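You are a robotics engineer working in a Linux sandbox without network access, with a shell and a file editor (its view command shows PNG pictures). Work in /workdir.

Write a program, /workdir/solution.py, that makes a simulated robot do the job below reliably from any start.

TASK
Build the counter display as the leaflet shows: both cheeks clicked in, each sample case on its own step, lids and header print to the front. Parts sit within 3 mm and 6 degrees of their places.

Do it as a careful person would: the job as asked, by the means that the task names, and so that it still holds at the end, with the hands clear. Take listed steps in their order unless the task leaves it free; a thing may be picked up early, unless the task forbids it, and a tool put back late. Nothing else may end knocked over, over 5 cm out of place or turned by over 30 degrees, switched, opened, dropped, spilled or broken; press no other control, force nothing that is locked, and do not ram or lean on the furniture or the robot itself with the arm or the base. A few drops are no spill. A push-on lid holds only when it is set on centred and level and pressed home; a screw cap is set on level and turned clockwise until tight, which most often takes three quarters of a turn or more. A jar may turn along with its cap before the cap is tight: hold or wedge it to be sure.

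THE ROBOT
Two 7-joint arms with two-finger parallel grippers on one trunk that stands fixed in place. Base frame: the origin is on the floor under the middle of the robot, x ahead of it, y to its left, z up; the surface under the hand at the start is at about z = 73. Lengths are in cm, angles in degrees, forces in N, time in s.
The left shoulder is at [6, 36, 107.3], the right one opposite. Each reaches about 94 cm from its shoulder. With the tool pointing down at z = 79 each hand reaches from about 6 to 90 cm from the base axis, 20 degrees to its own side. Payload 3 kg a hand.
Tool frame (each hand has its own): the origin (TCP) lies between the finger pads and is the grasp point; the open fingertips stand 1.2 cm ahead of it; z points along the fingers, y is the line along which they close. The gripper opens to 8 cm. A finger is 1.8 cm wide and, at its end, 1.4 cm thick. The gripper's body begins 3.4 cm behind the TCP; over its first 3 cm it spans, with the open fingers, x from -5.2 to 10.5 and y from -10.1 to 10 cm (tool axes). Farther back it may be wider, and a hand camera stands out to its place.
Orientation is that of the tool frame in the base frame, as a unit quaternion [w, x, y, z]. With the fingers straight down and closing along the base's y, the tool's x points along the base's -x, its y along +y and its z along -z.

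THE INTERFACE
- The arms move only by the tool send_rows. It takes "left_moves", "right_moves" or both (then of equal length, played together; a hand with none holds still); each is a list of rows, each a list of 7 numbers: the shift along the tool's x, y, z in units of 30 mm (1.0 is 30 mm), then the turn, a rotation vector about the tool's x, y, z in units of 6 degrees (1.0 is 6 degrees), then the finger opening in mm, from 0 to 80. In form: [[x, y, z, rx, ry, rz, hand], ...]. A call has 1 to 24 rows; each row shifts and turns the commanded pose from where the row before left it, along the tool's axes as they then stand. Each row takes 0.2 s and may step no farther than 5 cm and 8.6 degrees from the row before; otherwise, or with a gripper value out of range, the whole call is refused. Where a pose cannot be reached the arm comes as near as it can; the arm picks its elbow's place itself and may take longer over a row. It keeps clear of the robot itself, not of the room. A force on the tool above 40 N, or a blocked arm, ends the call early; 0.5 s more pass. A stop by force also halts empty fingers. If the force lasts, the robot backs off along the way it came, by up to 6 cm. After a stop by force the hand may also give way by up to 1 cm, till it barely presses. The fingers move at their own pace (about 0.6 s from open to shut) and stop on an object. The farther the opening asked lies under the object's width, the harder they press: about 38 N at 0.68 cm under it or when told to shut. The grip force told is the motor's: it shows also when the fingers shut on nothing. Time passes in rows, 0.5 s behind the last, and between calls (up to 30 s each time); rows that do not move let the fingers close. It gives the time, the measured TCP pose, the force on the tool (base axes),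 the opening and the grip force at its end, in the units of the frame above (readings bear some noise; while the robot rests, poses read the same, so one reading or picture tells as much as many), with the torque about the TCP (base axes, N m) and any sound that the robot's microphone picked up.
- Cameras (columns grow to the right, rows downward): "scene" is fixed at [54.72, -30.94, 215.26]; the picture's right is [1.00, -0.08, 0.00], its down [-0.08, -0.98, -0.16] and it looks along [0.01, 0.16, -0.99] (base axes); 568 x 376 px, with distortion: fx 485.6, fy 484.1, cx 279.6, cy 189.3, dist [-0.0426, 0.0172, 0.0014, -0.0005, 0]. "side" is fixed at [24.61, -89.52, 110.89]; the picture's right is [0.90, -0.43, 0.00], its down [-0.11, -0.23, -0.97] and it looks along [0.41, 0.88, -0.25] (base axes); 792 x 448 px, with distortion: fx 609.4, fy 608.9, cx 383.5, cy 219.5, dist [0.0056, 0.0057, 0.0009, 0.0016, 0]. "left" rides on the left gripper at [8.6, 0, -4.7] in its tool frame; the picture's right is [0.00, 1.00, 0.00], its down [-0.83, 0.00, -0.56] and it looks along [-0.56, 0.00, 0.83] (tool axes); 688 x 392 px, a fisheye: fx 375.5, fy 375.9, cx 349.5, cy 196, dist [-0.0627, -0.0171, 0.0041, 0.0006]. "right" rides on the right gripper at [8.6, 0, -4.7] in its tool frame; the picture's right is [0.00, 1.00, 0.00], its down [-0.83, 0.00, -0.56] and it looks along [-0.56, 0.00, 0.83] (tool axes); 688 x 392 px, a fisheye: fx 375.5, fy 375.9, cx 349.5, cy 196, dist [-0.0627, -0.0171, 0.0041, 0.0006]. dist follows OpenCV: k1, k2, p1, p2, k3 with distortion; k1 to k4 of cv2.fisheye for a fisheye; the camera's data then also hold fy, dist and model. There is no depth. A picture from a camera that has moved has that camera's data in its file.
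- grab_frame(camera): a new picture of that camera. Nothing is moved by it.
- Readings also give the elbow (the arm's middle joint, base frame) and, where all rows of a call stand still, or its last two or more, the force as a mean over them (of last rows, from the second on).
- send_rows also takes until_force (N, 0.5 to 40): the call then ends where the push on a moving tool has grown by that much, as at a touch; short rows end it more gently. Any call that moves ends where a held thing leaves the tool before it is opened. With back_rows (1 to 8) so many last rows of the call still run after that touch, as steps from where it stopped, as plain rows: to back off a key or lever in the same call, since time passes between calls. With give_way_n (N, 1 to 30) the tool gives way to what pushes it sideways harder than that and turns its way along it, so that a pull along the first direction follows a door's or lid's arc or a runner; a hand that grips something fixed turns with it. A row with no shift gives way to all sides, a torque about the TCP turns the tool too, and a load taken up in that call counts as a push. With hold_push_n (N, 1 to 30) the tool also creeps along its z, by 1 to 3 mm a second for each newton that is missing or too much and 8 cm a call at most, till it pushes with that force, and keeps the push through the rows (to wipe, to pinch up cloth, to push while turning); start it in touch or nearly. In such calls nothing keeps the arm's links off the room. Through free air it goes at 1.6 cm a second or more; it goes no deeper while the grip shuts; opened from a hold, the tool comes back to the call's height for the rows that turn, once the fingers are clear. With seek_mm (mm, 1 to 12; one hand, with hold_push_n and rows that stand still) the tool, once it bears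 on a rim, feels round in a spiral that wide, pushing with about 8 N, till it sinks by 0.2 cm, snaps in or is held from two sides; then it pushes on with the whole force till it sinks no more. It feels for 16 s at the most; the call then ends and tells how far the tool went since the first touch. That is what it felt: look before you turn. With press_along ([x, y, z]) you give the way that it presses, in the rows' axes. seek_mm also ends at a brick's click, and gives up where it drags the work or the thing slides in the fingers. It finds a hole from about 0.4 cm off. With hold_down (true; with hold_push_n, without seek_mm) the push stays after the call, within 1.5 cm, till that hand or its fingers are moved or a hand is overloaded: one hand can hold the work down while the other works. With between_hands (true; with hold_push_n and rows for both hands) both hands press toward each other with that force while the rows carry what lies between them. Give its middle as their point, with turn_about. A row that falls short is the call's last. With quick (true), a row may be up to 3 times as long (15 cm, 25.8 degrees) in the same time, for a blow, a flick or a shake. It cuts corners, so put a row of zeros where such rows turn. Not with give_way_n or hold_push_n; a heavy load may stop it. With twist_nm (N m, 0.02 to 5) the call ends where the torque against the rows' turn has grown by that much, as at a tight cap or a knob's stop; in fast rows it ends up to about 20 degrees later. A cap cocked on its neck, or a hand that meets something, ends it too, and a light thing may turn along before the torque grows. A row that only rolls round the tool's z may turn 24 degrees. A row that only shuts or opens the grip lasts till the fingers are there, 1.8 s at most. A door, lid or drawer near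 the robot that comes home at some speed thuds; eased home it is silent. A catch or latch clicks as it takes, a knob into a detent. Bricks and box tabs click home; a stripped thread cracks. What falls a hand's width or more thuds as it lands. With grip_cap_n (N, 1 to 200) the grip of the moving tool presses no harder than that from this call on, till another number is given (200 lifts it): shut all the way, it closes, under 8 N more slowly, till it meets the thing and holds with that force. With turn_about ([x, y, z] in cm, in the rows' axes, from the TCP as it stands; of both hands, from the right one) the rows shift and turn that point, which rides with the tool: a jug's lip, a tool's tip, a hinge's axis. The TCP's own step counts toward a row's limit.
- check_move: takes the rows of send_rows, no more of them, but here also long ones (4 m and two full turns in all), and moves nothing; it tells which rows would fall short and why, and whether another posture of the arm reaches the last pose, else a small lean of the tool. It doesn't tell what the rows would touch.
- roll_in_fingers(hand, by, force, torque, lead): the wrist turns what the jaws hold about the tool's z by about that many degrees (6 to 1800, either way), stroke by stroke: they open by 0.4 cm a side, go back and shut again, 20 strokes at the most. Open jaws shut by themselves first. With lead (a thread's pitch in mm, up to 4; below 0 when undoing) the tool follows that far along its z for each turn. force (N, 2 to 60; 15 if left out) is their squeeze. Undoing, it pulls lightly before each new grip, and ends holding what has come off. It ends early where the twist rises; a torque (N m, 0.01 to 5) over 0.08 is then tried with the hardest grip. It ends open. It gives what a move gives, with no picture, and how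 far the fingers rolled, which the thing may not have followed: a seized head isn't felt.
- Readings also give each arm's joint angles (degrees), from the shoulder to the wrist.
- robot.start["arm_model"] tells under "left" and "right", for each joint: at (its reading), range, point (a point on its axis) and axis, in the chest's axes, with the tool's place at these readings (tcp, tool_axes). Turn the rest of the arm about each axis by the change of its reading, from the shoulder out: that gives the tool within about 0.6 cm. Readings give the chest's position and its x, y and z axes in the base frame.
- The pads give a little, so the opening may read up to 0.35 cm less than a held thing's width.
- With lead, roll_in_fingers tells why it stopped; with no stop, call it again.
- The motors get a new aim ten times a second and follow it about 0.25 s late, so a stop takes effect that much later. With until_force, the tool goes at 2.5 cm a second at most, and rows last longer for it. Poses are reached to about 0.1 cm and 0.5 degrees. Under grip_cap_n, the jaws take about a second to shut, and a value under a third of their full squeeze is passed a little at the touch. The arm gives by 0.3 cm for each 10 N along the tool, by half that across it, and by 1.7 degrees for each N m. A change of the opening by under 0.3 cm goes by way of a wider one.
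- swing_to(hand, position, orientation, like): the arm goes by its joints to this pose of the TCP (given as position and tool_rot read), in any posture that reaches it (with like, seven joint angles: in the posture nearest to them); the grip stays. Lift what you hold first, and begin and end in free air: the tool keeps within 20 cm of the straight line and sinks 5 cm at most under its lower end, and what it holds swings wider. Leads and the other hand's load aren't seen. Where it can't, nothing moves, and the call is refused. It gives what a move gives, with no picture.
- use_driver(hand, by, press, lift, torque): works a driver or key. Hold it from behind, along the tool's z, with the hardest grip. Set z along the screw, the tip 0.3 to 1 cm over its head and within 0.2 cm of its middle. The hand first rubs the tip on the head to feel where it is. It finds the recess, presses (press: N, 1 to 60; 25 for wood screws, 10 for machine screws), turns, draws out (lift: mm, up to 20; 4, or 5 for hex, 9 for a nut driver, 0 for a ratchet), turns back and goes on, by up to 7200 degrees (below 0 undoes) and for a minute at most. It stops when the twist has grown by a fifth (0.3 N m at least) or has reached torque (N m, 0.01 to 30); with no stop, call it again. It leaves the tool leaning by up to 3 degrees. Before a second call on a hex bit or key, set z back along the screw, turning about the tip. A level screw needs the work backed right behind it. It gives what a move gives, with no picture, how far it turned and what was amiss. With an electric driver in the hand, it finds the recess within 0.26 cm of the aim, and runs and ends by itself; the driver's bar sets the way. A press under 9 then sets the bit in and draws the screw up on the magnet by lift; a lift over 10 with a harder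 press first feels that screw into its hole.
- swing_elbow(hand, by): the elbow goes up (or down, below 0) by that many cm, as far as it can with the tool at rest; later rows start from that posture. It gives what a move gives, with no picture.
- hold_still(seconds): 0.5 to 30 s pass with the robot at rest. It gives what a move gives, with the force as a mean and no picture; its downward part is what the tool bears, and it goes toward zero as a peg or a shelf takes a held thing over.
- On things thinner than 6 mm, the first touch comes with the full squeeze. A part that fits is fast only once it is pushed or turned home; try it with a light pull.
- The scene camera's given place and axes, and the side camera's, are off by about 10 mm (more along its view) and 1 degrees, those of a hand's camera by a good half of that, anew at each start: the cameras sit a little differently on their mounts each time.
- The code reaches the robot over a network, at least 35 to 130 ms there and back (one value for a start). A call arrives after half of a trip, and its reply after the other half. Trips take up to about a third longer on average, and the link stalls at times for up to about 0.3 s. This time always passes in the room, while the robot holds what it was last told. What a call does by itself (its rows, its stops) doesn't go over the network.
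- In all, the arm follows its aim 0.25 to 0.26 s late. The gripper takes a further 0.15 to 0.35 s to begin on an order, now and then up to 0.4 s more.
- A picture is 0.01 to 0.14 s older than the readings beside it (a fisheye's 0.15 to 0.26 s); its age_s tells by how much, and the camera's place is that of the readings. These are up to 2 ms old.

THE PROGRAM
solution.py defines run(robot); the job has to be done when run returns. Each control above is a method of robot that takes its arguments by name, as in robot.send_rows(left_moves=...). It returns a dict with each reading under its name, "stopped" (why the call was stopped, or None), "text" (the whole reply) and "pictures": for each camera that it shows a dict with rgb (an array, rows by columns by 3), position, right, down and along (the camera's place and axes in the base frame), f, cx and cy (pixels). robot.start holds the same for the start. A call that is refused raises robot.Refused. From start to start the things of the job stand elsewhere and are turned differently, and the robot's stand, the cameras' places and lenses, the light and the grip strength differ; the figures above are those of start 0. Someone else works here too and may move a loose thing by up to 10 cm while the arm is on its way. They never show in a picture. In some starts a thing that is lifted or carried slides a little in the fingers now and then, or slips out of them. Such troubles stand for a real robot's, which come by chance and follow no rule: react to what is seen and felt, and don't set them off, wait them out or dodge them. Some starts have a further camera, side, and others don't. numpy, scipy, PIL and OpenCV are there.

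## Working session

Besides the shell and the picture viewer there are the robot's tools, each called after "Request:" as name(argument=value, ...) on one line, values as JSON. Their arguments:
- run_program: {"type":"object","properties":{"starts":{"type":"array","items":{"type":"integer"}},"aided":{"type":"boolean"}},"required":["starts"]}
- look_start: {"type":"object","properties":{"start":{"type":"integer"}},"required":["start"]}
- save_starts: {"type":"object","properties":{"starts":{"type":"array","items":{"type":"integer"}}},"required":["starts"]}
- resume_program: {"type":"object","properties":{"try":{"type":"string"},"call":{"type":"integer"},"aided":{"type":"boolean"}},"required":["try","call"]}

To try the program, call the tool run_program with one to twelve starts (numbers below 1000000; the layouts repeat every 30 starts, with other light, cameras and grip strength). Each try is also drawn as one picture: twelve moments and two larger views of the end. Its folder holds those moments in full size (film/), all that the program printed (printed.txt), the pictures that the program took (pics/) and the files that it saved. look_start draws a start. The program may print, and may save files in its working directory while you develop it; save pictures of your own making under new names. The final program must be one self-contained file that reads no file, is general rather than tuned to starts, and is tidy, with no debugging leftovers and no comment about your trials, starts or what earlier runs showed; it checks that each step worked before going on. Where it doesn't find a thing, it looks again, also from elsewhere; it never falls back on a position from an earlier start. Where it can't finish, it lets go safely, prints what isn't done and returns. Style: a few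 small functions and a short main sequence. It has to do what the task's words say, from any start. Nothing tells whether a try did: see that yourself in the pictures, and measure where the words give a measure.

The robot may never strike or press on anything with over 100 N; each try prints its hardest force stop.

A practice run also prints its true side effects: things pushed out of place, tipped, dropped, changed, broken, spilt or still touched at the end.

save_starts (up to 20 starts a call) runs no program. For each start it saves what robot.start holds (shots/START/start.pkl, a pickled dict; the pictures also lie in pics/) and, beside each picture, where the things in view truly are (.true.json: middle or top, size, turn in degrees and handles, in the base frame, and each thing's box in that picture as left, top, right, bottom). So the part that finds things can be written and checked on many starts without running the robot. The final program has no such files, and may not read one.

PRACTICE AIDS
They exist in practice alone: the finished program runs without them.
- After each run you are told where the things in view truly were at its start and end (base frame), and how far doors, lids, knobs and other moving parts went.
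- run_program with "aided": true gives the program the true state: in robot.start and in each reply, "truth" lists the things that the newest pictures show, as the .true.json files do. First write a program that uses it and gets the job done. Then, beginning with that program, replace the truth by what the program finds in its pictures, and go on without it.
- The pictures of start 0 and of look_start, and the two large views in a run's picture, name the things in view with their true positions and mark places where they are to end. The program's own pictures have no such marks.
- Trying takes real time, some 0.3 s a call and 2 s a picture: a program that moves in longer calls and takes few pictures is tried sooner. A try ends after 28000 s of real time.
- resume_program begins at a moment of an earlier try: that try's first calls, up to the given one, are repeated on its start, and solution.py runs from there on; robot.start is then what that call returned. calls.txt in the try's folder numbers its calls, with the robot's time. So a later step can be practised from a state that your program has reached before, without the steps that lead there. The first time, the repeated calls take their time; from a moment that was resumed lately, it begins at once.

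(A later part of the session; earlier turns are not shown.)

```bash
cd /workdir && wc -l src/*.py && cat build.sh && cat src/a_geometry.py src/b_vision.py
```

```text
  235 src/a_geometry.py
  214 src/b_vision.py
   81 src/c_find.py
  183 src/d_arms.py
  241 src/e_survey.py
  266 src/f_job.py
  252 src/g_rescue.py
  130 src/h_main.py
  101 src/z_dev.py
 1703 total
cd /workdir
if [ "$1" = final ]; then cat src/[a-y]_*.py > solution.py; else cat src/[a-z]_*.py > solution.py; fi
python -m pyflakes solution.py 2>/dev/null; python -c "import ast;ast.parse(open('solution.py').read())"; wc -l solution.py
"""Builds the counter display: two cheeks, five lips, five sample cases, the header card.

Lengths are in cm, angles in degrees, poses are 4x4 matrices.  Every part has its origin in the
middle of its bottom face, z up and x through its thickness; the foot's x points to the back of the
display.  Parts are found by fitting their outlines to the pictures of the hand cameras.  One hand
carries a part, and the other hand's camera checks how it lies in the fingers before it goes in.
Each part is measured in its place and set anew if it is off; one that has slipped out of the
fingers or has been moved is sought again, and taken up where it stands or lies.
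"""
import collections
import contextlib
import functools
import itertools
import math

import cv2
import numpy as np
from numpy.linalg import inv, norm
from scipy.optimize import least_squares
from scipy.spatial import ConvexHull
from scipy.spatial.transform import Rotation


BOARD = 74.2               # height of the kit board on the table
AISLE = 15.0               # the middle of the free strip between the foot and the rows beside it
PARK = (45, 42, 110)       # where the left hand is out of the way; the right one opposite


class Trouble(Exception):
    """A step did not work."""


class OutOfReach(Trouble):
    """An arm fell short of a pose."""


# ---------------------------------------------------------------- poses

def pose(xyz=(0, 0, 0), rot=(0, 0, 0)):
    T = np.eye(4)
    T[:3, :3] = Rotation.from_rotvec(rot, degrees=True).as_matrix()
    T[:3, 3] = xyz
    return T


def six(T):
    """Shift and rotation vector of a pose."""
    return np.r_[T[:3, 3], Rotation.from_matrix(T[:3, :3]).as_rotvec(degrees=True)]


def apply(T, points):
    return np.asarray(points) @ T[:3, :3].T + T[:3, 3]


def up(T, height):
    return pose((0, 0, height)) @ T


def turn(yaw):
    return pose(rot=(0, 0, yaw))


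def heading(T):
    return math.degrees(math.atan2(-T[0, 1], T[1, 1]))


def upright(T):
    return pose(T[:3, 3], (0, 0, heading(T)))


def tool(xyz, yaw=0, lean=0):
    """A hand pointing down, its camera facing yaw, its wrist leaning to the camera's side."""
    return pose(xyz, (0, 0, yaw)) @ pose(rot=(0, 180 - lean, 0))


def steps(A, B, length, angle=7.5):
    """Poses from A (left out) to B; the heading turns without passing 180 degrees."""
    yaw = heading(B) - heading(A)
    rest = six(inv(A) @ turn(-yaw) @ B)[3:]
    shift = B[:3, 3] - A[:3, 3]
    count = max(1, math.ceil(norm(shift) / length), math.ceil((abs(yaw) + norm(rest)) / angle))
    return [pose(A[:3, 3] + shift * s, (0, 0, yaw * s)) @ pose(-A[:3, 3]) @ A @ pose(rot=rest * s)
            for s in np.arange(1, count + 1) / count]


# ---------------------------------------------------------------- shapes

def prism(profile, x0, x1):
    """Bounding planes of a convex, counter-clockwise (y, z) profile drawn out along x."""
    a = np.array(profile, float)
    side = np.roll(a, -1, 0) - a
    ny, nz = (np.c_[side[:, 1], -side[:, 0]] / norm(side, axis=1)[:, None]).T
    return np.vstack([np.c_[0 * ny, ny, nz, ny * a[:, 0] + nz * a[:, 1]],
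                      [1, 0, 0, max(x0, x1)], [-1, 0, 0, -min(x0, x1)]])


def rims(profile, x0, x1):
    """The edges of such a prism."""
    edges = []
    for a, b in zip(profile, profile[1:] + profile[:1]):
        edges += [((x0, *a), (x1, *a))] + [((x, *a), (x, *b)) for x in (x0, x1)]
    return edges


def rectangle(y0, y1, z0, z1):
    return [(min(y0, y1), z0), (max(y0, y1), z0), (max(y0, y1), z1), (min(y0, y1), z1)]


def box(x0, x1, *rest):
    return prism(rectangle(*rest), x0, x1)


class Shape:
    """Convex solids, and points with directions along the edges that show in pictures."""

    def __init__(self, solids, edges, gap=0.4, creased=False):
        self.solids, self.creased = np.array(solids), creased
        points, ways = [], []
        for a, b in np.array(edges, float):
            length = norm(b - a)
            marks = np.linspace(0.3, length - 0.3, int((length - 0.6) / gap) + 2) if length > 0.9 else [length / 2]
            points += [a + (b - a) * m / length for m in marks]
            ways += [(b - a) / length] * len(marks)
        self.points, self.ways = np.array(points), np.array(ways)
        low, high = np.min(edges, (0, 1)), np.max(edges, (0, 1))
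        self.middle, self.size = (low + high) / 2, high - low

    def showing(self, eye):
        """Which edge points stand out, seen from the eye: the silhouette, or all that face the eye."""
        shown = ~hidden(eye, self.points, self.solids)
        return shown if self.creased else shown & ~hidden(2 * self.points - eye, self.points, self.solids)


def boxes(*sizes, gap=0.4):
    edges = [edge for size in sizes for edge in rims(rectangle(*size[2:]), *size[:2])]
    return Shape([box(*size) for size in sizes], edges, gap)


def cheek_shape(side):
    """A cheek, its y toward the front of the display; the lips' rails are on its inner face."""
    rails = [box(-side * 0.4, -side * 0.8, y - 0.5, y + 0.5, 6.3 - y / 2, 9.3 - y / 2) for y in range(10, -10, -4)]
    rails.append(box(-side * 0.4, -side * 0.8, -10.5, -9.5, 9.3, 14.8))
    profile = [(-10.63, 0), (10.63, 0), (10.63, 5.57), (-10.63, 15.8)]
    return Shape([prism(profile, -0.4, 0.4), *rails], rims(profile, -0.4, 0.4), creased=True)


def case_shape():
    """A case with cut corners and a bevelled lid; without bottom edges, for which the lid's frame would be taken."""
    sections = (1.25, 6.17, 0, 7.99, 0.25), (-0.95, 6.17, 0, 7.99, 0.25), (-1.22, 5.72, 0.45, 7.54, 0.08)
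    rings = [[(x, side * y, z) for side in (1, -1) for y, z in ((half, low), (half, top - cut), (half - cut, top))[::side]]
             for x, half, low, top, cut in sections]
    planes = np.unique(ConvexHull(np.vstack(rings)).equations.round(6), axis=0) * (1, 1, 1, -1)
    return Shape([planes], [edge for ring in rings for edge in zip(ring, ring[1:])] + list(zip(*rings[:2]))[1:-1])


def foot_shape():
    xs, zs = (-10.6, -6.6, -2.6, 1.4, 5.4, 10.6), (1.8, 3.8, 5.8, 7.8, 9.8)
    solids = [box(-11.6, 11.6, -8.8, 8.8, 0, 0.6)] + [box(x, 10.6, -6.55, 6.55, 0, z) for x, z in zip(xs, zs)]
    edges = [((x, -6.55, z), (x, 6.55, z)) for i, z in enumerate(zs) for x in xs[i:i + 2]][1:]
    for s in (1, -1):
        solids += [box(-11.6, 11.6, s * 7.65, s * 8.8, 0, 1.8), box(s * 10.78, s * 11.6, -8.8, 8.8, 0, 1.8)]
        edges += [((s * 11.58, -8.8, 1.8), (s * 11.58, 8.8, 1.8)), ((-11.6, s * 8.8, 1.8), (11.6, s * 8.8, 1.8)),
                  ((-10.78, s * 7.65, 1.8), (10.78, s * 7.65, 1.8))]
        edges += [((xs[i], s * 6.55, z), (xs[i + 1], s * 6.55, z)) for i, z in enumerate(zs)]
        edges += [((x, s * 6.55, z - 2), (x, s * 6.55, z)) for x, z in zip(xs[1:], zs[1:])]
    return Shape(solids, edges, creased=True)


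@functools.lru_cache(None)
def hand_shape(width):
    """Body, rear block, camera, wrist and fingers in the tool frame."""
    fingers = [size for w, s in ((width / 2, 1), (-width / 2, -1))
               for size in ((-0.9, 0.9, w, w + s * 1.45, -1.1, 1.2), (-1.1, 1.1, w, w + s * 2.6, -3.4, -1.1))]
    return boxes((-2.1, 2.1, -10.2, 10.2, -10.8, -3.4), (-5.2, -2.1, -1.7, 1.7, -8, -4.4),
                 (2.1, 10.8, -1.5, 1.5, -8, -4.9), (-4.4, 4.4, -4.4, 4.4, -26, -10.8), *fingers, gap=1.2)


@functools.lru_cache(None)
def pad_shape(width):
    """The border between a finger and its black pad, and the pad's end, on the camera's side."""
    corners = [[(0.9, s * (width / 2 + y), z) for y, z in ((0.92, -0.62), (0.92, 0.88), (-0.05, 0.88))] for s in (1, -1)]
    return Shape([], [edge for line in corners for edge in zip(line, line[1:])], 0.1)


FOOT = foot_shape()
LIP = boxes((-0.15, 0.15, -6.55, 6.55, 0, 3.8))
CASE = case_shape()
HEADER = boxes((-0.15, 0.15, -6.55, 6.55, 0, 15.2))


class Part:
    """A thing with a pose of its own, or one given relative to the hand or part that holds it."""

    def __init__(self, name, shape, local=np.eye(4), place=None):
        self.name, self.shape, self.local, self.kind = name, shape, local, name.split()[-1]
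        self.place, self.origin = place, None          # where it belongs on the foot; where it last stood
        self.base, self.camera, self.clicked = None, None, False

    @property
    def pose(self):
        return self.local if self.base is None else self.base.pose @ self.local

    def put(self, T, base=None):
        self.base, self.local = base, T if base is None else inv(base.pose) @ T

    def flip(self, axis):
        """Half a turn about the part's own x, y or z, which leaves a box where it is."""
        middle = np.array((0, 0, self.shape.size[2] / 2))
        return pose(middle, 180 * np.eye(3)[axis]) @ pose(-middle)


def hidden(eye, points, solids):
    """Which points lie behind one of the solids, seen from the eye."""
    way = eye - points
    start = points + way * (0.06 / norm(way, axis=1))[:, None]
    room = solids[:, :, 3:] - 0.002 - solids[:, :, :3] @ start.T
    rate = solids[:, :, :3] @ way.T
    t = room / np.where(abs(rate) < 1e-9, 1e-9, rate)
    return (np.where(rate <= -1e-9, t, 0).max(1).clip(0) < np.where(rate > -1e-9, t, 1).min(1).clip(None, 1)).any(0)


def outside(points, solids):
    """About how far each point lies outside the solids; below 0 inside."""
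    return (solids[:, :, :3] @ points.T - solids[:, :, 3:]).max(1).min(0)


def clearance(shape, T, parts):
    """About how near a shape at that pose comes to the parts."""
    nearest = 12.0
    for part in parts:
        M, other = inv(part.pose) @ T, part.shape
        if norm(apply(M, shape.middle) - other.middle) < (norm(shape.size) + norm(other.size)) / 2 + nearest:
            nearest = min(nearest, outside(apply(M, shape.points), other.solids).min(),
                          outside(apply(inv(M), other.points), shape.solids).min())
    return nearest


# ---------------------------------------------------------------- pictures

MOUNT = pose((8.6, 0, -4.7), (0, -34.2, 0)) @ pose(rot=(0, 0, 90))     # how a hand camera is meant to sit


class Camera:
    """How a hand camera really sits in the tool frame."""

    def __init__(self):
        self.local = MOUNT


class View:
    """A picture of a hand camera."""

    def __init__(self, picture, camera, hand, width):
        self.lens, self.camera, self.tool = picture, camera, hand
        self.rgb = picture["rgb"].astype(np.float32)
        self.pads = Part("pads", pad_shape(round(width, 2)), self.tool)
        self.fingers = np.array([box(-x, x, s * (width / 2 - 0.15), s * (width / 2 + y), z0, z1) for s in (1, -1)
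                                 for x, y, z0, z1 in ((1.2, 1.7, -1.3, 1.5), (1.4, 2.9, -5, -0.5))])

    @property
    def pose(self):
        return self.tool @ self.camera.local

    def pixels(self, points):
        """Pixel places of points given in the camera's frame."""
        lens, k = self.lens, self.lens["dist"]
        r = np.hypot(points[..., 0], points[..., 1]) + 1e-9
        a = np.minimum(np.arctan2(r, points[..., 2]), 1.5)
        a2 = a * a
        scale = a * (1 + a2 * (k[0] + a2 * (k[1] + a2 * (k[2] + a2 * k[3])))) / r
        return np.stack([lens["f"] * points[..., 0] * scale + lens["cx"],
                         lens["fy"] * points[..., 1] * scale + lens["cy"]], -1)

    def project(self, points):
        return self.pixels(apply(inv(self.pose), points))

    def shows(self, uv):
        height, width = self.rgb.shape[:2]
        u, v = uv[..., 0], uv[..., 1]
        return ((u > 5) & (u < width - 6) & (v > 5) & (v < height - 6)
                & (np.hypot(u - self.lens["cx"], v - self.lens["cy"]) < 0.92 * self.lens["f"]))

    def sees(self, points, parts):
        """Which of these points are in the picture and not behind the fingers or the parts."""
        seen = self.shows(self.project(points))
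        for T, solids in [(self.tool, self.fingers)] + [(p.pose, p.shape.solids) for p in parts if p.camera is not self.camera]:
            back = inv(T)
            seen[seen] = ~hidden(apply(back, self.pose[:3, 3]), apply(back, points[seen]), solids)
        return seen

    def edges(self, part, parts):
        """The visible edge points of a part, and points a little way along the edges, in its own frame."""
        shape, T = part.shape, part.pose
        seen = (self.shows(self.project(apply(T, shape.points))) if part is self.pads else
                self.sees(apply(T, shape.points), parts) & shape.showing(apply(inv(T), self.pose[:3, 3])))
        return np.array([shape.points[seen], shape.points[seen] + 0.02 * shape.ways[seen]])


def pieces(parts, part):
    """A part and what it bears."""
    return [part] + [other for other in parts if other.base is part]


def outlines(views, parts, chosen):
    """For each view and chosen part that it shows: own edge points, their pixels, normals in the picture."""
    for view, part in itertools.product(views, chosen):
        points = view.edges(part, parts)
        uv, farther = view.project(apply(part.pose, points))
        length = norm(farther - uv, axis=1)
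        keep = length > 0.04
        if keep.any():
            yield view, part, points[0, keep], uv[keep], (farther - uv)[keep, ::-1] * (-1, 1) / length[keep, None]


def sample(image, uv):
    grid = uv.reshape(len(uv), -1, 2).astype(np.float32)
    values = cv2.remap(image, grid[..., 0], grid[..., 1], cv2.INTER_CUBIC, borderMode=cv2.BORDER_REPLICATE)
    return values.reshape(uv.shape[:-1] + image.shape[2:])


def edge_profiles(view, uv, normals, reach):
    """Edge strength across each outline point, and the offsets at which it is taken."""
    across = np.arange(-reach - 1.5, reach + 1.6, 0.5)
    along = normals[:, ::-1] * (1, -1)
    grid = (uv[:, None, None] + across[:, None, None] * normals[:, None, None]
            + np.arange(-3, 4)[:, None] * along[:, None, None])
    colour = sample(view.rgb, grid).mean(2)
    return norm(colour[:, 4:] - colour[:, :-4], axis=2) / 12 ** 0.5, across[2:-2]


def nearest_edges(view, uv, normals, reach):
    """For each outline point the offset of the likeliest edge, and a weight (0 for none)."""
    strength, offsets = edge_profiles(view, uv, normals, reach)
    a, b, c, offsets = strength[:, :-2], strength[:, 1:-1], strength[:, 2:], offsets[1:-1]
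    score = np.where((b >= a) & (b > c) & (b > 1.5), np.minimum(b, 12) ** 0.5 * np.exp(-(offsets / reach) ** 2), 0)
    best = np.arange(len(uv)), score.argmax(1)
    a, b, c = a[best], b[best], c[best]
    found = score[best] > 0
    return (found * (offsets[best[1]] + 0.25 * (a - c) / np.minimum(a - 2 * b + c, -1e-6)),
            found * np.minimum(b / 6, 1))


def match_edges(views, parts, free, reach):
    """Pairs outline points with edges in the views: those of free parts, and the finger pads for a free camera."""
    matches, chosen = [], [part for part in parts if part in free or part.base in free]
    for view in views:
        for _, part, points, uv, normals in outlines([view], parts, chosen + [view.pads] * (view.camera in free)):
            offsets, weights = nearest_edges(view, uv, normals, reach)
            matches.append((view, part, points, uv + offsets[:, None] * normals, normals, weights))
    return matches


def fit(views, parts, free, reaches=(6, 4, 2.5, 2)):
    """Moves the free parts and cameras, each with six sigmas of its own, onto the pictures' edges."""
    columns = {thing: slice(6 * i, 6 * i + 6) for i, thing in enumerate(free)}
    first = {thing: thing.local for thing in free}
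    prior = np.concatenate([np.array(sigmas, float) for sigmas in free.values()]) ** -2.0
    change = np.zeros(len(prior))

    def slopes(points, gradient):
        return np.c_[gradient, np.radians(np.cross(points, gradient))]

    for reach in reaches:
        matches = match_edges(views, parts, free, reach)
        for _ in range(4):
            normal, pull = np.diag(prior), prior * change
            for view, part, points, targets, normals, weights in matches:
                M = inv(view.pose) @ part.pose
                seen = apply(M, points)
                across = ((view.pixels(seen + np.eye(4, 3)[:, None] * 1e-3) - targets) * normals).sum(2)
                miss, gradient = across[3], (across[:3] - across[3]).T / 1e-3
                J = np.zeros((len(points), len(prior)))
                if view.camera in free:
                    J[:, columns[view.camera]] = -slopes(seen, gradient)
                if part in free:
                    J[:, columns[part]] = slopes(points, gradient @ M[:3, :3])
                if part.base in free:
                    J[:, columns[part.base]] = slopes(apply(part.local, points), gradient @ (M @ inv(part.local))[:3, :3])
                weighted = J.T * weights / (1 + (4 * miss / reach) ** 2) / 4
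                normal += weighted @ J
                pull += weighted @ miss
            change -= np.linalg.solve(normal, pull)
            for thing, column in columns.items():
                thing.local = first[thing] @ pose(change[column][:3], change[column][3:])


def support(views, parts, part):
    """The share of the visible outline of a part, and of what it bears, that lies on edges in the pictures."""
    hits = [np.zeros(10)]
    for view, _, _, uv, normals in outlines(views, parts, pieces(parts, part)):
        offsets, weights = nearest_edges(view, uv, normals, 2)
        hits.append((abs(offsets) < 1.3) * np.minimum(2 * weights, 1))
    return float(np.concatenate(hits).mean())


@functools.lru_cache(16)
def edge_maps(view, slack):
    """For eight directions, how clear an edge lies within slack pixels of each pixel."""
    smooth = cv2.GaussianBlur(np.sqrt(view.rgb + 5), (0, 0), 1)
    gx, gy = (cv2.Sobel(smooth, cv2.CV_32F, *d) / 8 for d in ((1, 0), (0, 1)))
    maps = []
    for angle in np.arange(8) * np.pi / 8:
        c, s = math.cos(angle), math.sin(angle)
        edge = (norm(gx * c + gy * s, axis=2) - 1.5 * norm(gx * s - gy * c, axis=2)).clip(0, 0.3) / 0.3
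        edge = cv2.GaussianBlur(cv2.dilate(edge, np.ones((slack, slack))), (0, 0), 0.3 * slack + 0.5)
        maps.append(np.rint(120 * (edge - 0.7 * cv2.blur(edge, (8 * slack + 9,) * 2))).astype(np.int8))
    return np.array(maps)


def search(views, parts, part, spans, steps, slack):
    """Puts a part at that pose on a grid around its present one whose outline is best seen."""
    axes = [np.arange(-(span // step), span // step + 1) * step if span else [0] for span, step in zip(spans, steps)]
    shifts = np.array(list(itertools.product(*axes[:3])), float)
    turns = [pose(part.shape.middle, rot) @ pose(-part.shape.middle) for rot in itertools.product(*axes[3:])]
    scores = np.zeros((len(turns), len(shifts)))
    for view in views:
        maps, M = edge_maps(view, slack), inv(view.pose) @ part.pose
        edges = np.hstack([apply(inv(part.pose) @ piece.pose, view.edges(piece, parts)) for piece in pieces(parts, part)])
        edges = edges[:, ::edges.shape[1] // 150 + 1]
        for score, T in zip(scores, turns):
            points, farther = apply(M @ T, edges)
            along = view.pixels(farther) - view.pixels(points)
            direction = np.rint(np.arctan2(along[:, 0], -along[:, 1]) * 8 / np.pi).astype(int) % 8
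            uv = view.pixels((points + (shifts @ M[:3, :3].T)[:, None]).astype(np.float32))
            shown = view.shows(uv)
            u, v = np.moveaxis(np.rint(uv * shown[..., None]).astype(int), -1, 0)
            score += (maps[direction, v, u] * shown).sum(1)
    best_turn, best_shift = np.unravel_index(scores.argmax(), scores.shape)
    part.local = part.local @ pose(shifts[best_shift]) @ turns[best_turn]


def sharpness(views, parts, part):
    """How strong the edges right under a part's outline are, from 0 to 1."""
    strengths = [edge_profiles(view, uv, normals, 0.5)[0].max(1)
                 for view, _, _, uv, normals in outlines(views, parts, pieces(parts, part))]
    return np.sqrt(np.concatenate([np.zeros(10), *strengths]).clip(0, 25) / 25).mean()


def track(views, parts, part, sigmas, spans, steps, slack=1):
    """Fits a part where it is believed to be, unless a search finds a better pose.  Returns the support."""
    believed = part.local
    fit(views, parts, {part: sigmas}, (4, 3, 2))
    near, to_beat = part.local, sharpness(views, parts, part) + 0.015
    part.local = believed
    search(views, parts, part, spans, steps, slack)
    fit(views, parts, {part: sigmas}, (3, 2, 2))
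    if sharpness(views, parts, part) < to_beat:
        part.local = near
    return support(views, parts, part)
```

```bash
cd /workdir && cat src/c_find.py src/d_arms.py
```

```text
# ---------------------------------------------------------------- telling parts by colour and print

HUES = {"red": (355, 14), "yellow": (48, 14), "green": (135, 32), "blue": (220, 20)}
CELL = 0.2


def likeness(rgb, colour, width):
    """How much each pixel of a plan view looks like a face of that colour and width."""
    if colour == "white":
        grey = rgb.mean(2) + 5
        ridge = grey / cv2.morphologyEx(grey, cv2.MORPH_OPEN, np.ones((int(width / CELL) + 4,) * 2)) - 1
        return cv2.GaussianBlur(ridge / 0.3, (0, 0), 0.7).clip(0, 1)
    matt = cv2.morphologyEx(rgb.clip(0, 255), cv2.MORPH_OPEN, np.ones((5, 5)))
    hue, saturation, value = cv2.split(cv2.cvtColor(matt, cv2.COLOR_RGB2HSV))
    if colour == "black":
        return ((70 - value) / 30).clip(0, 1) * ((30 - saturation * value) / 12).clip(0, 1)
    middle, spread = HUES[colour]
    return ((2 - abs((hue - middle + 180) % 360 - 180) / spread / 0.75).clip(0, 1)
            * ((saturation * value / (value + 10) - 0.3) / 0.2).clip(0, 1))


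def find_tops(views, frame, side, colour, size, known):
    """Poses on one side of a frame at which the views agree on the top of a box of that colour, best first."""
    x, y = np.meshgrid(np.arange(-26, 20, CELL), side * 28 + np.arange(-24, 24, CELL), indexing="ij")
    points = apply(frame, np.stack([x, y, np.full_like(x, size[2])], -1))
    coarse = points[::4, ::4]
    carved, count = np.ones(x.shape, np.float32), np.zeros(x.shape)
    for view in views:
        seen = view.sees(coarse.reshape(-1, 3), known).reshape(coarse.shape[:2])
        seen = cv2.resize(seen.astype(np.float32), x.shape[::-1]) > 0.9
        carved[seen] = np.minimum(carved, likeness(sample(view.rgb, view.project(points)), colour, size[0]))[seen]
        count += seen
    carved *= count >= 2
    marks = np.arange(-45, 46) * CELL
    yaws, scores = np.arange(-90, 90, 3), []
    for yaw in np.radians(yaws):
        beyond = np.maximum(abs(marks[:, None] * np.cos(yaw) + marks * np.sin(yaw)) - size[0] / 2,
                            abs(marks * np.cos(yaw) - marks[:, None] * np.sin(yaw)) - size[1] / 2)
        inner, ring = (0.5 - beyond / CELL).clip(0, 1), (beyond > 0.3) & (beyond < 0.9)
        scores.append(cv2.filter2D(carved, -1, inner / inner.sum() - ring / ring.sum()))
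    best, yaw = np.max(scores, 0), yaws[np.argmax(scores, 0)]
    while best.max() > 0.3:
        at = np.unravel_index(best.argmax(), best.shape)
        T = pose((x[at], y[at], 0), (0, 0, yaw[at]))
        yield frame @ T
        near = abs(apply(inv(T), np.stack([x, y, 0 * x], -1)))
        best[(near[..., 0] < size[0] + 1.5) & (near[..., 1] < size[1])] = 0


def colour_of(views, others, case):
    """The colour that shows most where the other parts leave a case's body in sight."""
    y, z = np.meshgrid(np.arange(-5, 5, CELL), np.arange(1, 7, CELL))
    points = apply(case.pose, np.stack([0 * y, y, z], -1))
    patches = [(sample(view.rgb, view.project(points)), view.sees(points.reshape(-1, 3), others)) for view in views]
    return max(("black", *HUES), key=lambda colour: sum(likeness(rgb, colour, 0).ravel()[seen].sum() for rgb, seen in patches))


def face_picture(view, part, parts, heights):
    """The face of a part that is turned to the camera, spread flat: colours, what is seen, and where."""
    toward = np.sign(apply(inv(part.pose), view.pose[:3, 3])[0])
    across, z = np.meshgrid(np.arange(-5.2, 5.2, 0.05), np.arange(*heights, 0.05))
    points = apply(part.pose, np.stack([0 * z + toward * abs(part.shape.points[:, 0]).max(), toward * across, z], -1))
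    seen = cv2.erode(view.sees(points.reshape(-1, 3), parts).reshape(z.shape).astype(np.uint8), np.ones((13, 13))) > 0
    return sample(view.rgb, view.project(points)), seen, across, z


def print_contrast(view, part, parts):
    """How much busier a face is where a lid or header has its lettering; None if too little is seen."""
    rgb, seen, across, z = face_picture(view, part, parts, (1.6, 6.3) if part.kind == "case" else (4, 14))
    grey = cv2.GaussianBlur(np.sqrt(rgb.clip(0).max(2) + 10), (0, 0), 1.2)
    detail = abs(grey - cv2.GaussianBlur(grey, (1, 0), 0, sigmaY=3))
    if part.kind == "case":
        lettered = [abs(across - column) < 0.45 for column in (-2.75, -0.6, 2.9)]
        blank = [abs(across - column) < 0.25 for column in (-4.2, 0.65, 4.2)]
    else:
        lettered, blank = [z > 9], [z < 6.5]
    levels = [[math.log(np.percentile(detail[zone & seen], 70) + 0.003) for zone in zones if (zone & seen).sum() > 250]
              for zones in (lettered, blank)]
    return math.exp(np.mean(levels[0]) - np.mean(levels[1])) if all(levels) else None


# ---------------------------------------------------------------- arms

class Arm(Part):
    """A hand: its measured pose, the pose that it is told to hold, its camera and its load."""

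    def __init__(self, robot, name, side):
        super().__init__(name, None)
        self.robot, self.side, self.camera = robot, side, Camera()
        self.load, self.snaps = None, 0
        self.read(robot.start)
        self.aim, self.opening = self.pose, 8.0

    def read(self, reply):
        w, x, y, z = reply[f"{self.name}_tool_rot"]
        self.local = pose(reply[f"{self.name}_position"], Rotation.from_quat((x, y, z, w)).as_rotvec(degrees=True))
        self.width, self.shoulder = reply[f"{self.name}_width"], reply[f"{self.name}_joint angles"][0]
        self.shape = hand_shape(round(self.width, 1))
        self.reply = reply
        self.snaps += "snap" in reply["text"]

    def reaches(self, T, spare=0.5):
        """Whether the wrist is within the arm's length, and the hand's lean and turn within their range."""
        wrist = T[:3, 3] - 20.7 * T[:3, 2] - (6, 36 * self.side, 107.3)
        along = wrist @ T[:3, 2]
        return (T[2, 2] < 0.1 and norm(wrist) > 28 and math.hypot(along, norm(wrist - along * T[:3, 2]) - 8.8) < 71.9 - spare
                and -125 < -self.side * heading(T) < 170)

    def send(self, poses, **options):
        """Plays the poses as rows.  Returns why the robot stopped early, or None."""
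        for first in range(0, len(poses), 24):
            rows = []
            for T in poses[first:first + 24]:
                rows.append([*map(float, six(inv(self.aim) @ T) / (3, 3, 3, 6, 6, 6)), 10.0 * self.opening])
                self.aim = T
            self.read(self.robot.send_rows(**{f"{self.name}_moves": rows}, **options))
            stopped = self.reply["stopped"] or ("out of reach" if "out of reach" in self.reply["text"] else None)
            # Rows are relative, so an aim drawn toward the reading makes the next move take out the miss.
            miss = six(inv(self.aim) @ self.pose) * (1 if stopped else 0.6)
            self.aim = self.aim @ pose(miss[:3], miss[3:])
            self.check_load()
            if stopped:
                return stopped
        return None

    def check_load(self):
        if self.load and self.width < 0.4 * self.load.shape.size[0]:
            part, self.load = self.load, None
            part.put(part.pose)
            raise Trouble(f"the {part.name} slipped out of the {self.name} hand")

    def go(self, goal, step=4.0):
        stopped = self.send(steps(self.aim, goal, step))
        if stopped == "out of reach" and norm(goal[:3, 3] - self.pose[:3, 3]) > 0.3:
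            stopped = self.send(steps(self.aim, goal, step))
        if stopped == "out of reach" and norm(goal[:3, 3] - self.pose[:3, 3]) > 3:
            raise OutOfReach(f"the {self.name} hand does not reach far enough")
        if stopped and stopped != "out of reach":
            raise Trouble(f"the {self.name} hand was stopped: {stopped}")

    def settle(self, goal):
        """Comes down onto a pose in short moves, each of which takes out some of the last one's miss."""
        for height in (0.6, 0.3, 0):
            self.go(up(goal, height), 2.0)

    def feel(self, goal, force, step=0.3, angle=7.5):
        """Goes toward a pose until something pushes back with that force; tells whether it did."""
        stopped = self.send(steps(self.aim, goal, step, angle), until_force=force)
        if stopped and "as was asked" not in stopped:
            raise Trouble(f"the {self.name} hand was stopped: {stopped}")
        return bool(stopped)

    def lower(self, depth, force, step=0.3):
        return self.feel(up(self.aim, -depth), force, step)

    def fingers(self, opening):
        self.opening = opening
        self.send([self.aim] * 4)

    def by_joints(self, control, **arguments):
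        try:
            self.read(control(hand=self.name, **arguments))
        except self.robot.Refused as refusal:
            raise OutOfReach(f"the {self.name} arm cannot swing there") from refusal
        self.aim = self.pose

    def raise_elbow(self):
        """Brings up an elbow that has drifted sideways, toward the end of the shoulder's range."""
        if abs(self.shoulder) > 50:
            self.by_joints(self.robot.swing_elbow, by=30)

    def swing(self, goal):
        """Goes to a pose by its joints, into the posture of the start; this frees a wrist that is at its stops."""
        x, y, z, w = Rotation.from_matrix(goal[:3, :3]).as_quat().tolist()
        self.by_joints(self.robot.swing_to, position=goal[:3, 3].tolist(), orientation=[w, x, y, z],
                       like=self.robot.start[f"{self.name}_joint angles"])

    def picture(self):
        self.read(self.robot.hold_still(seconds=0.5))
        self.check_load()
        return View(self.robot.grab_frame(camera=self.name)["pictures"][self.name], self.camera, self.pose, self.width)


class Bench:
    """The two arms and all that is known to stand on the kit board."""

    def __init__(self, robot):
        self.arms = {side: Arm(robot, name, side) for name, side in (("left", 1), ("right", -1))}
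        self.foot = Part("foot", FOOT, pose((62, 0, BOARD)))
        self.parts, self.board, self.rails = [self.foot], self.foot.pose, []

    def things(self):
        return self.parts + list(self.arms.values())

    def room(self, arm, T, sag=0.0):
        """How near a hand at that pose comes to the parts and the board, with its load hanging that much low."""
        others, bodies = [part for part in self.parts if part is not arm.load], [(arm.shape, T)]
        if arm.load:
            bodies.append((arm.load.shape, up(T @ arm.load.local, -sag)))
        return min(min(clearance(shape, at, others), apply(at, shape.points)[:, 2].min() - BOARD - 1)
                   for shape, at in bodies)

    def route(self, arm, goal):
        """The corners of the lowest way to a pose that is clear, if it can be so also for a load that slides."""
        if not arm.reaches(goal, -3):
            raise OutOfReach(f"the {arm.name} hand does not reach far enough")
        start = arm.aim
        for sag, rise in itertools.product((2.2, 1, 0), np.arange(0, 36, 1.5)):
            level = min(start[2, 3], goal[2, 3]) + rise
            a, b = (up(T, max(0, level - T[2, 3])) for T in (start, goal))
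            if (all(arm.reaches(T, 0) or np.allclose(T, end) for T, end in ((a, start), (b, goal)))
                    and all(self.room(arm, T, sag) > 1.2 for T in [a] + steps(a, b, 2, 10))):
                return [T for T, last in ((a, start), (b, a), (goal, b)) if not np.allclose(T, last, atol=1e-3)]
        raise OutOfReach(f"no clear way for the {arm.name} hand")

    def travel(self, arm, goal):
        """Goes to a pose; the other hand is parked first if it is in the way."""
        if not arm.load:
            self.untwist(arm)
            arm.raise_elbow()
        route, other = self.route(arm, goal), self.arms[-arm.side]
        passed = [T for a, b in zip([arm.aim] + route, route) for T in steps(a, b, 3, 15)]
        if other.aim[1, 3] * other.side < PARK[1] - 1 and any(clearance(arm.shape, T, [other]) < 4.5 for T in passed):
            self.park(other)
        for corner in route:
            arm.go(corner)

    def park(self, arm):
        goal = tool(np.multiply(PARK, (1, arm.side, 1)))
        for corner in self.route(arm, goal):
            try:
                arm.go(corner)
            except OutOfReach:
                return arm.swing(goal)

    def untwist(self, arm):
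        """Swings an arm back whose shoulder has turned over to the far side of its range."""
        if abs(arm.shoulder) > 100:
            with contextlib.suppress(OutOfReach):
                self.park(arm)
                arm.swing(arm.aim)

    def camera_poses(self, arm, target, distance, yaw, lean):
        """Free poses at which a hand's camera points at a point, the nearest to the wish first."""
        changes = itertools.product((0, 3, 6, 10), (0, 15, -15, 30), (0, 10, -10, 20, -20, 30, 40))
        for farther, outward, lower in sorted(changes, key=lambda c: 3 * c[0] + abs(c[1]) + abs(c[2])):
            T = tool((0, 0, 0), yaw - arm.side * outward, lean + lower)
            T = pose(target - apply(T @ MOUNT, (0, 0, distance + farther))) @ T
            if arm.reaches(T) and self.room(arm, T) > 2.5:
                yield T

    def look(self, arm, frame, target, distance, yaw, lean, shy=False):
        """A picture of a point; the point and the yaw are given in a frame.  A shy hand keeps off the other."""
        arm.opening, misses = 8.0, 0
        for T in self.camera_poses(arm, apply(frame, target), distance, heading(frame) + yaw, lean):
            if misses < 5 and not (shy and clearance(arm.shape, T, [self.arms[-arm.side]]) < 4.9 + 1.5 * misses):
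                try:
                    self.travel(arm, T)
                    return arm.picture()
                except OutOfReach:
                    misses += 1
        raise OutOfReach(f"the {arm.name} hand finds no place to look from")
```

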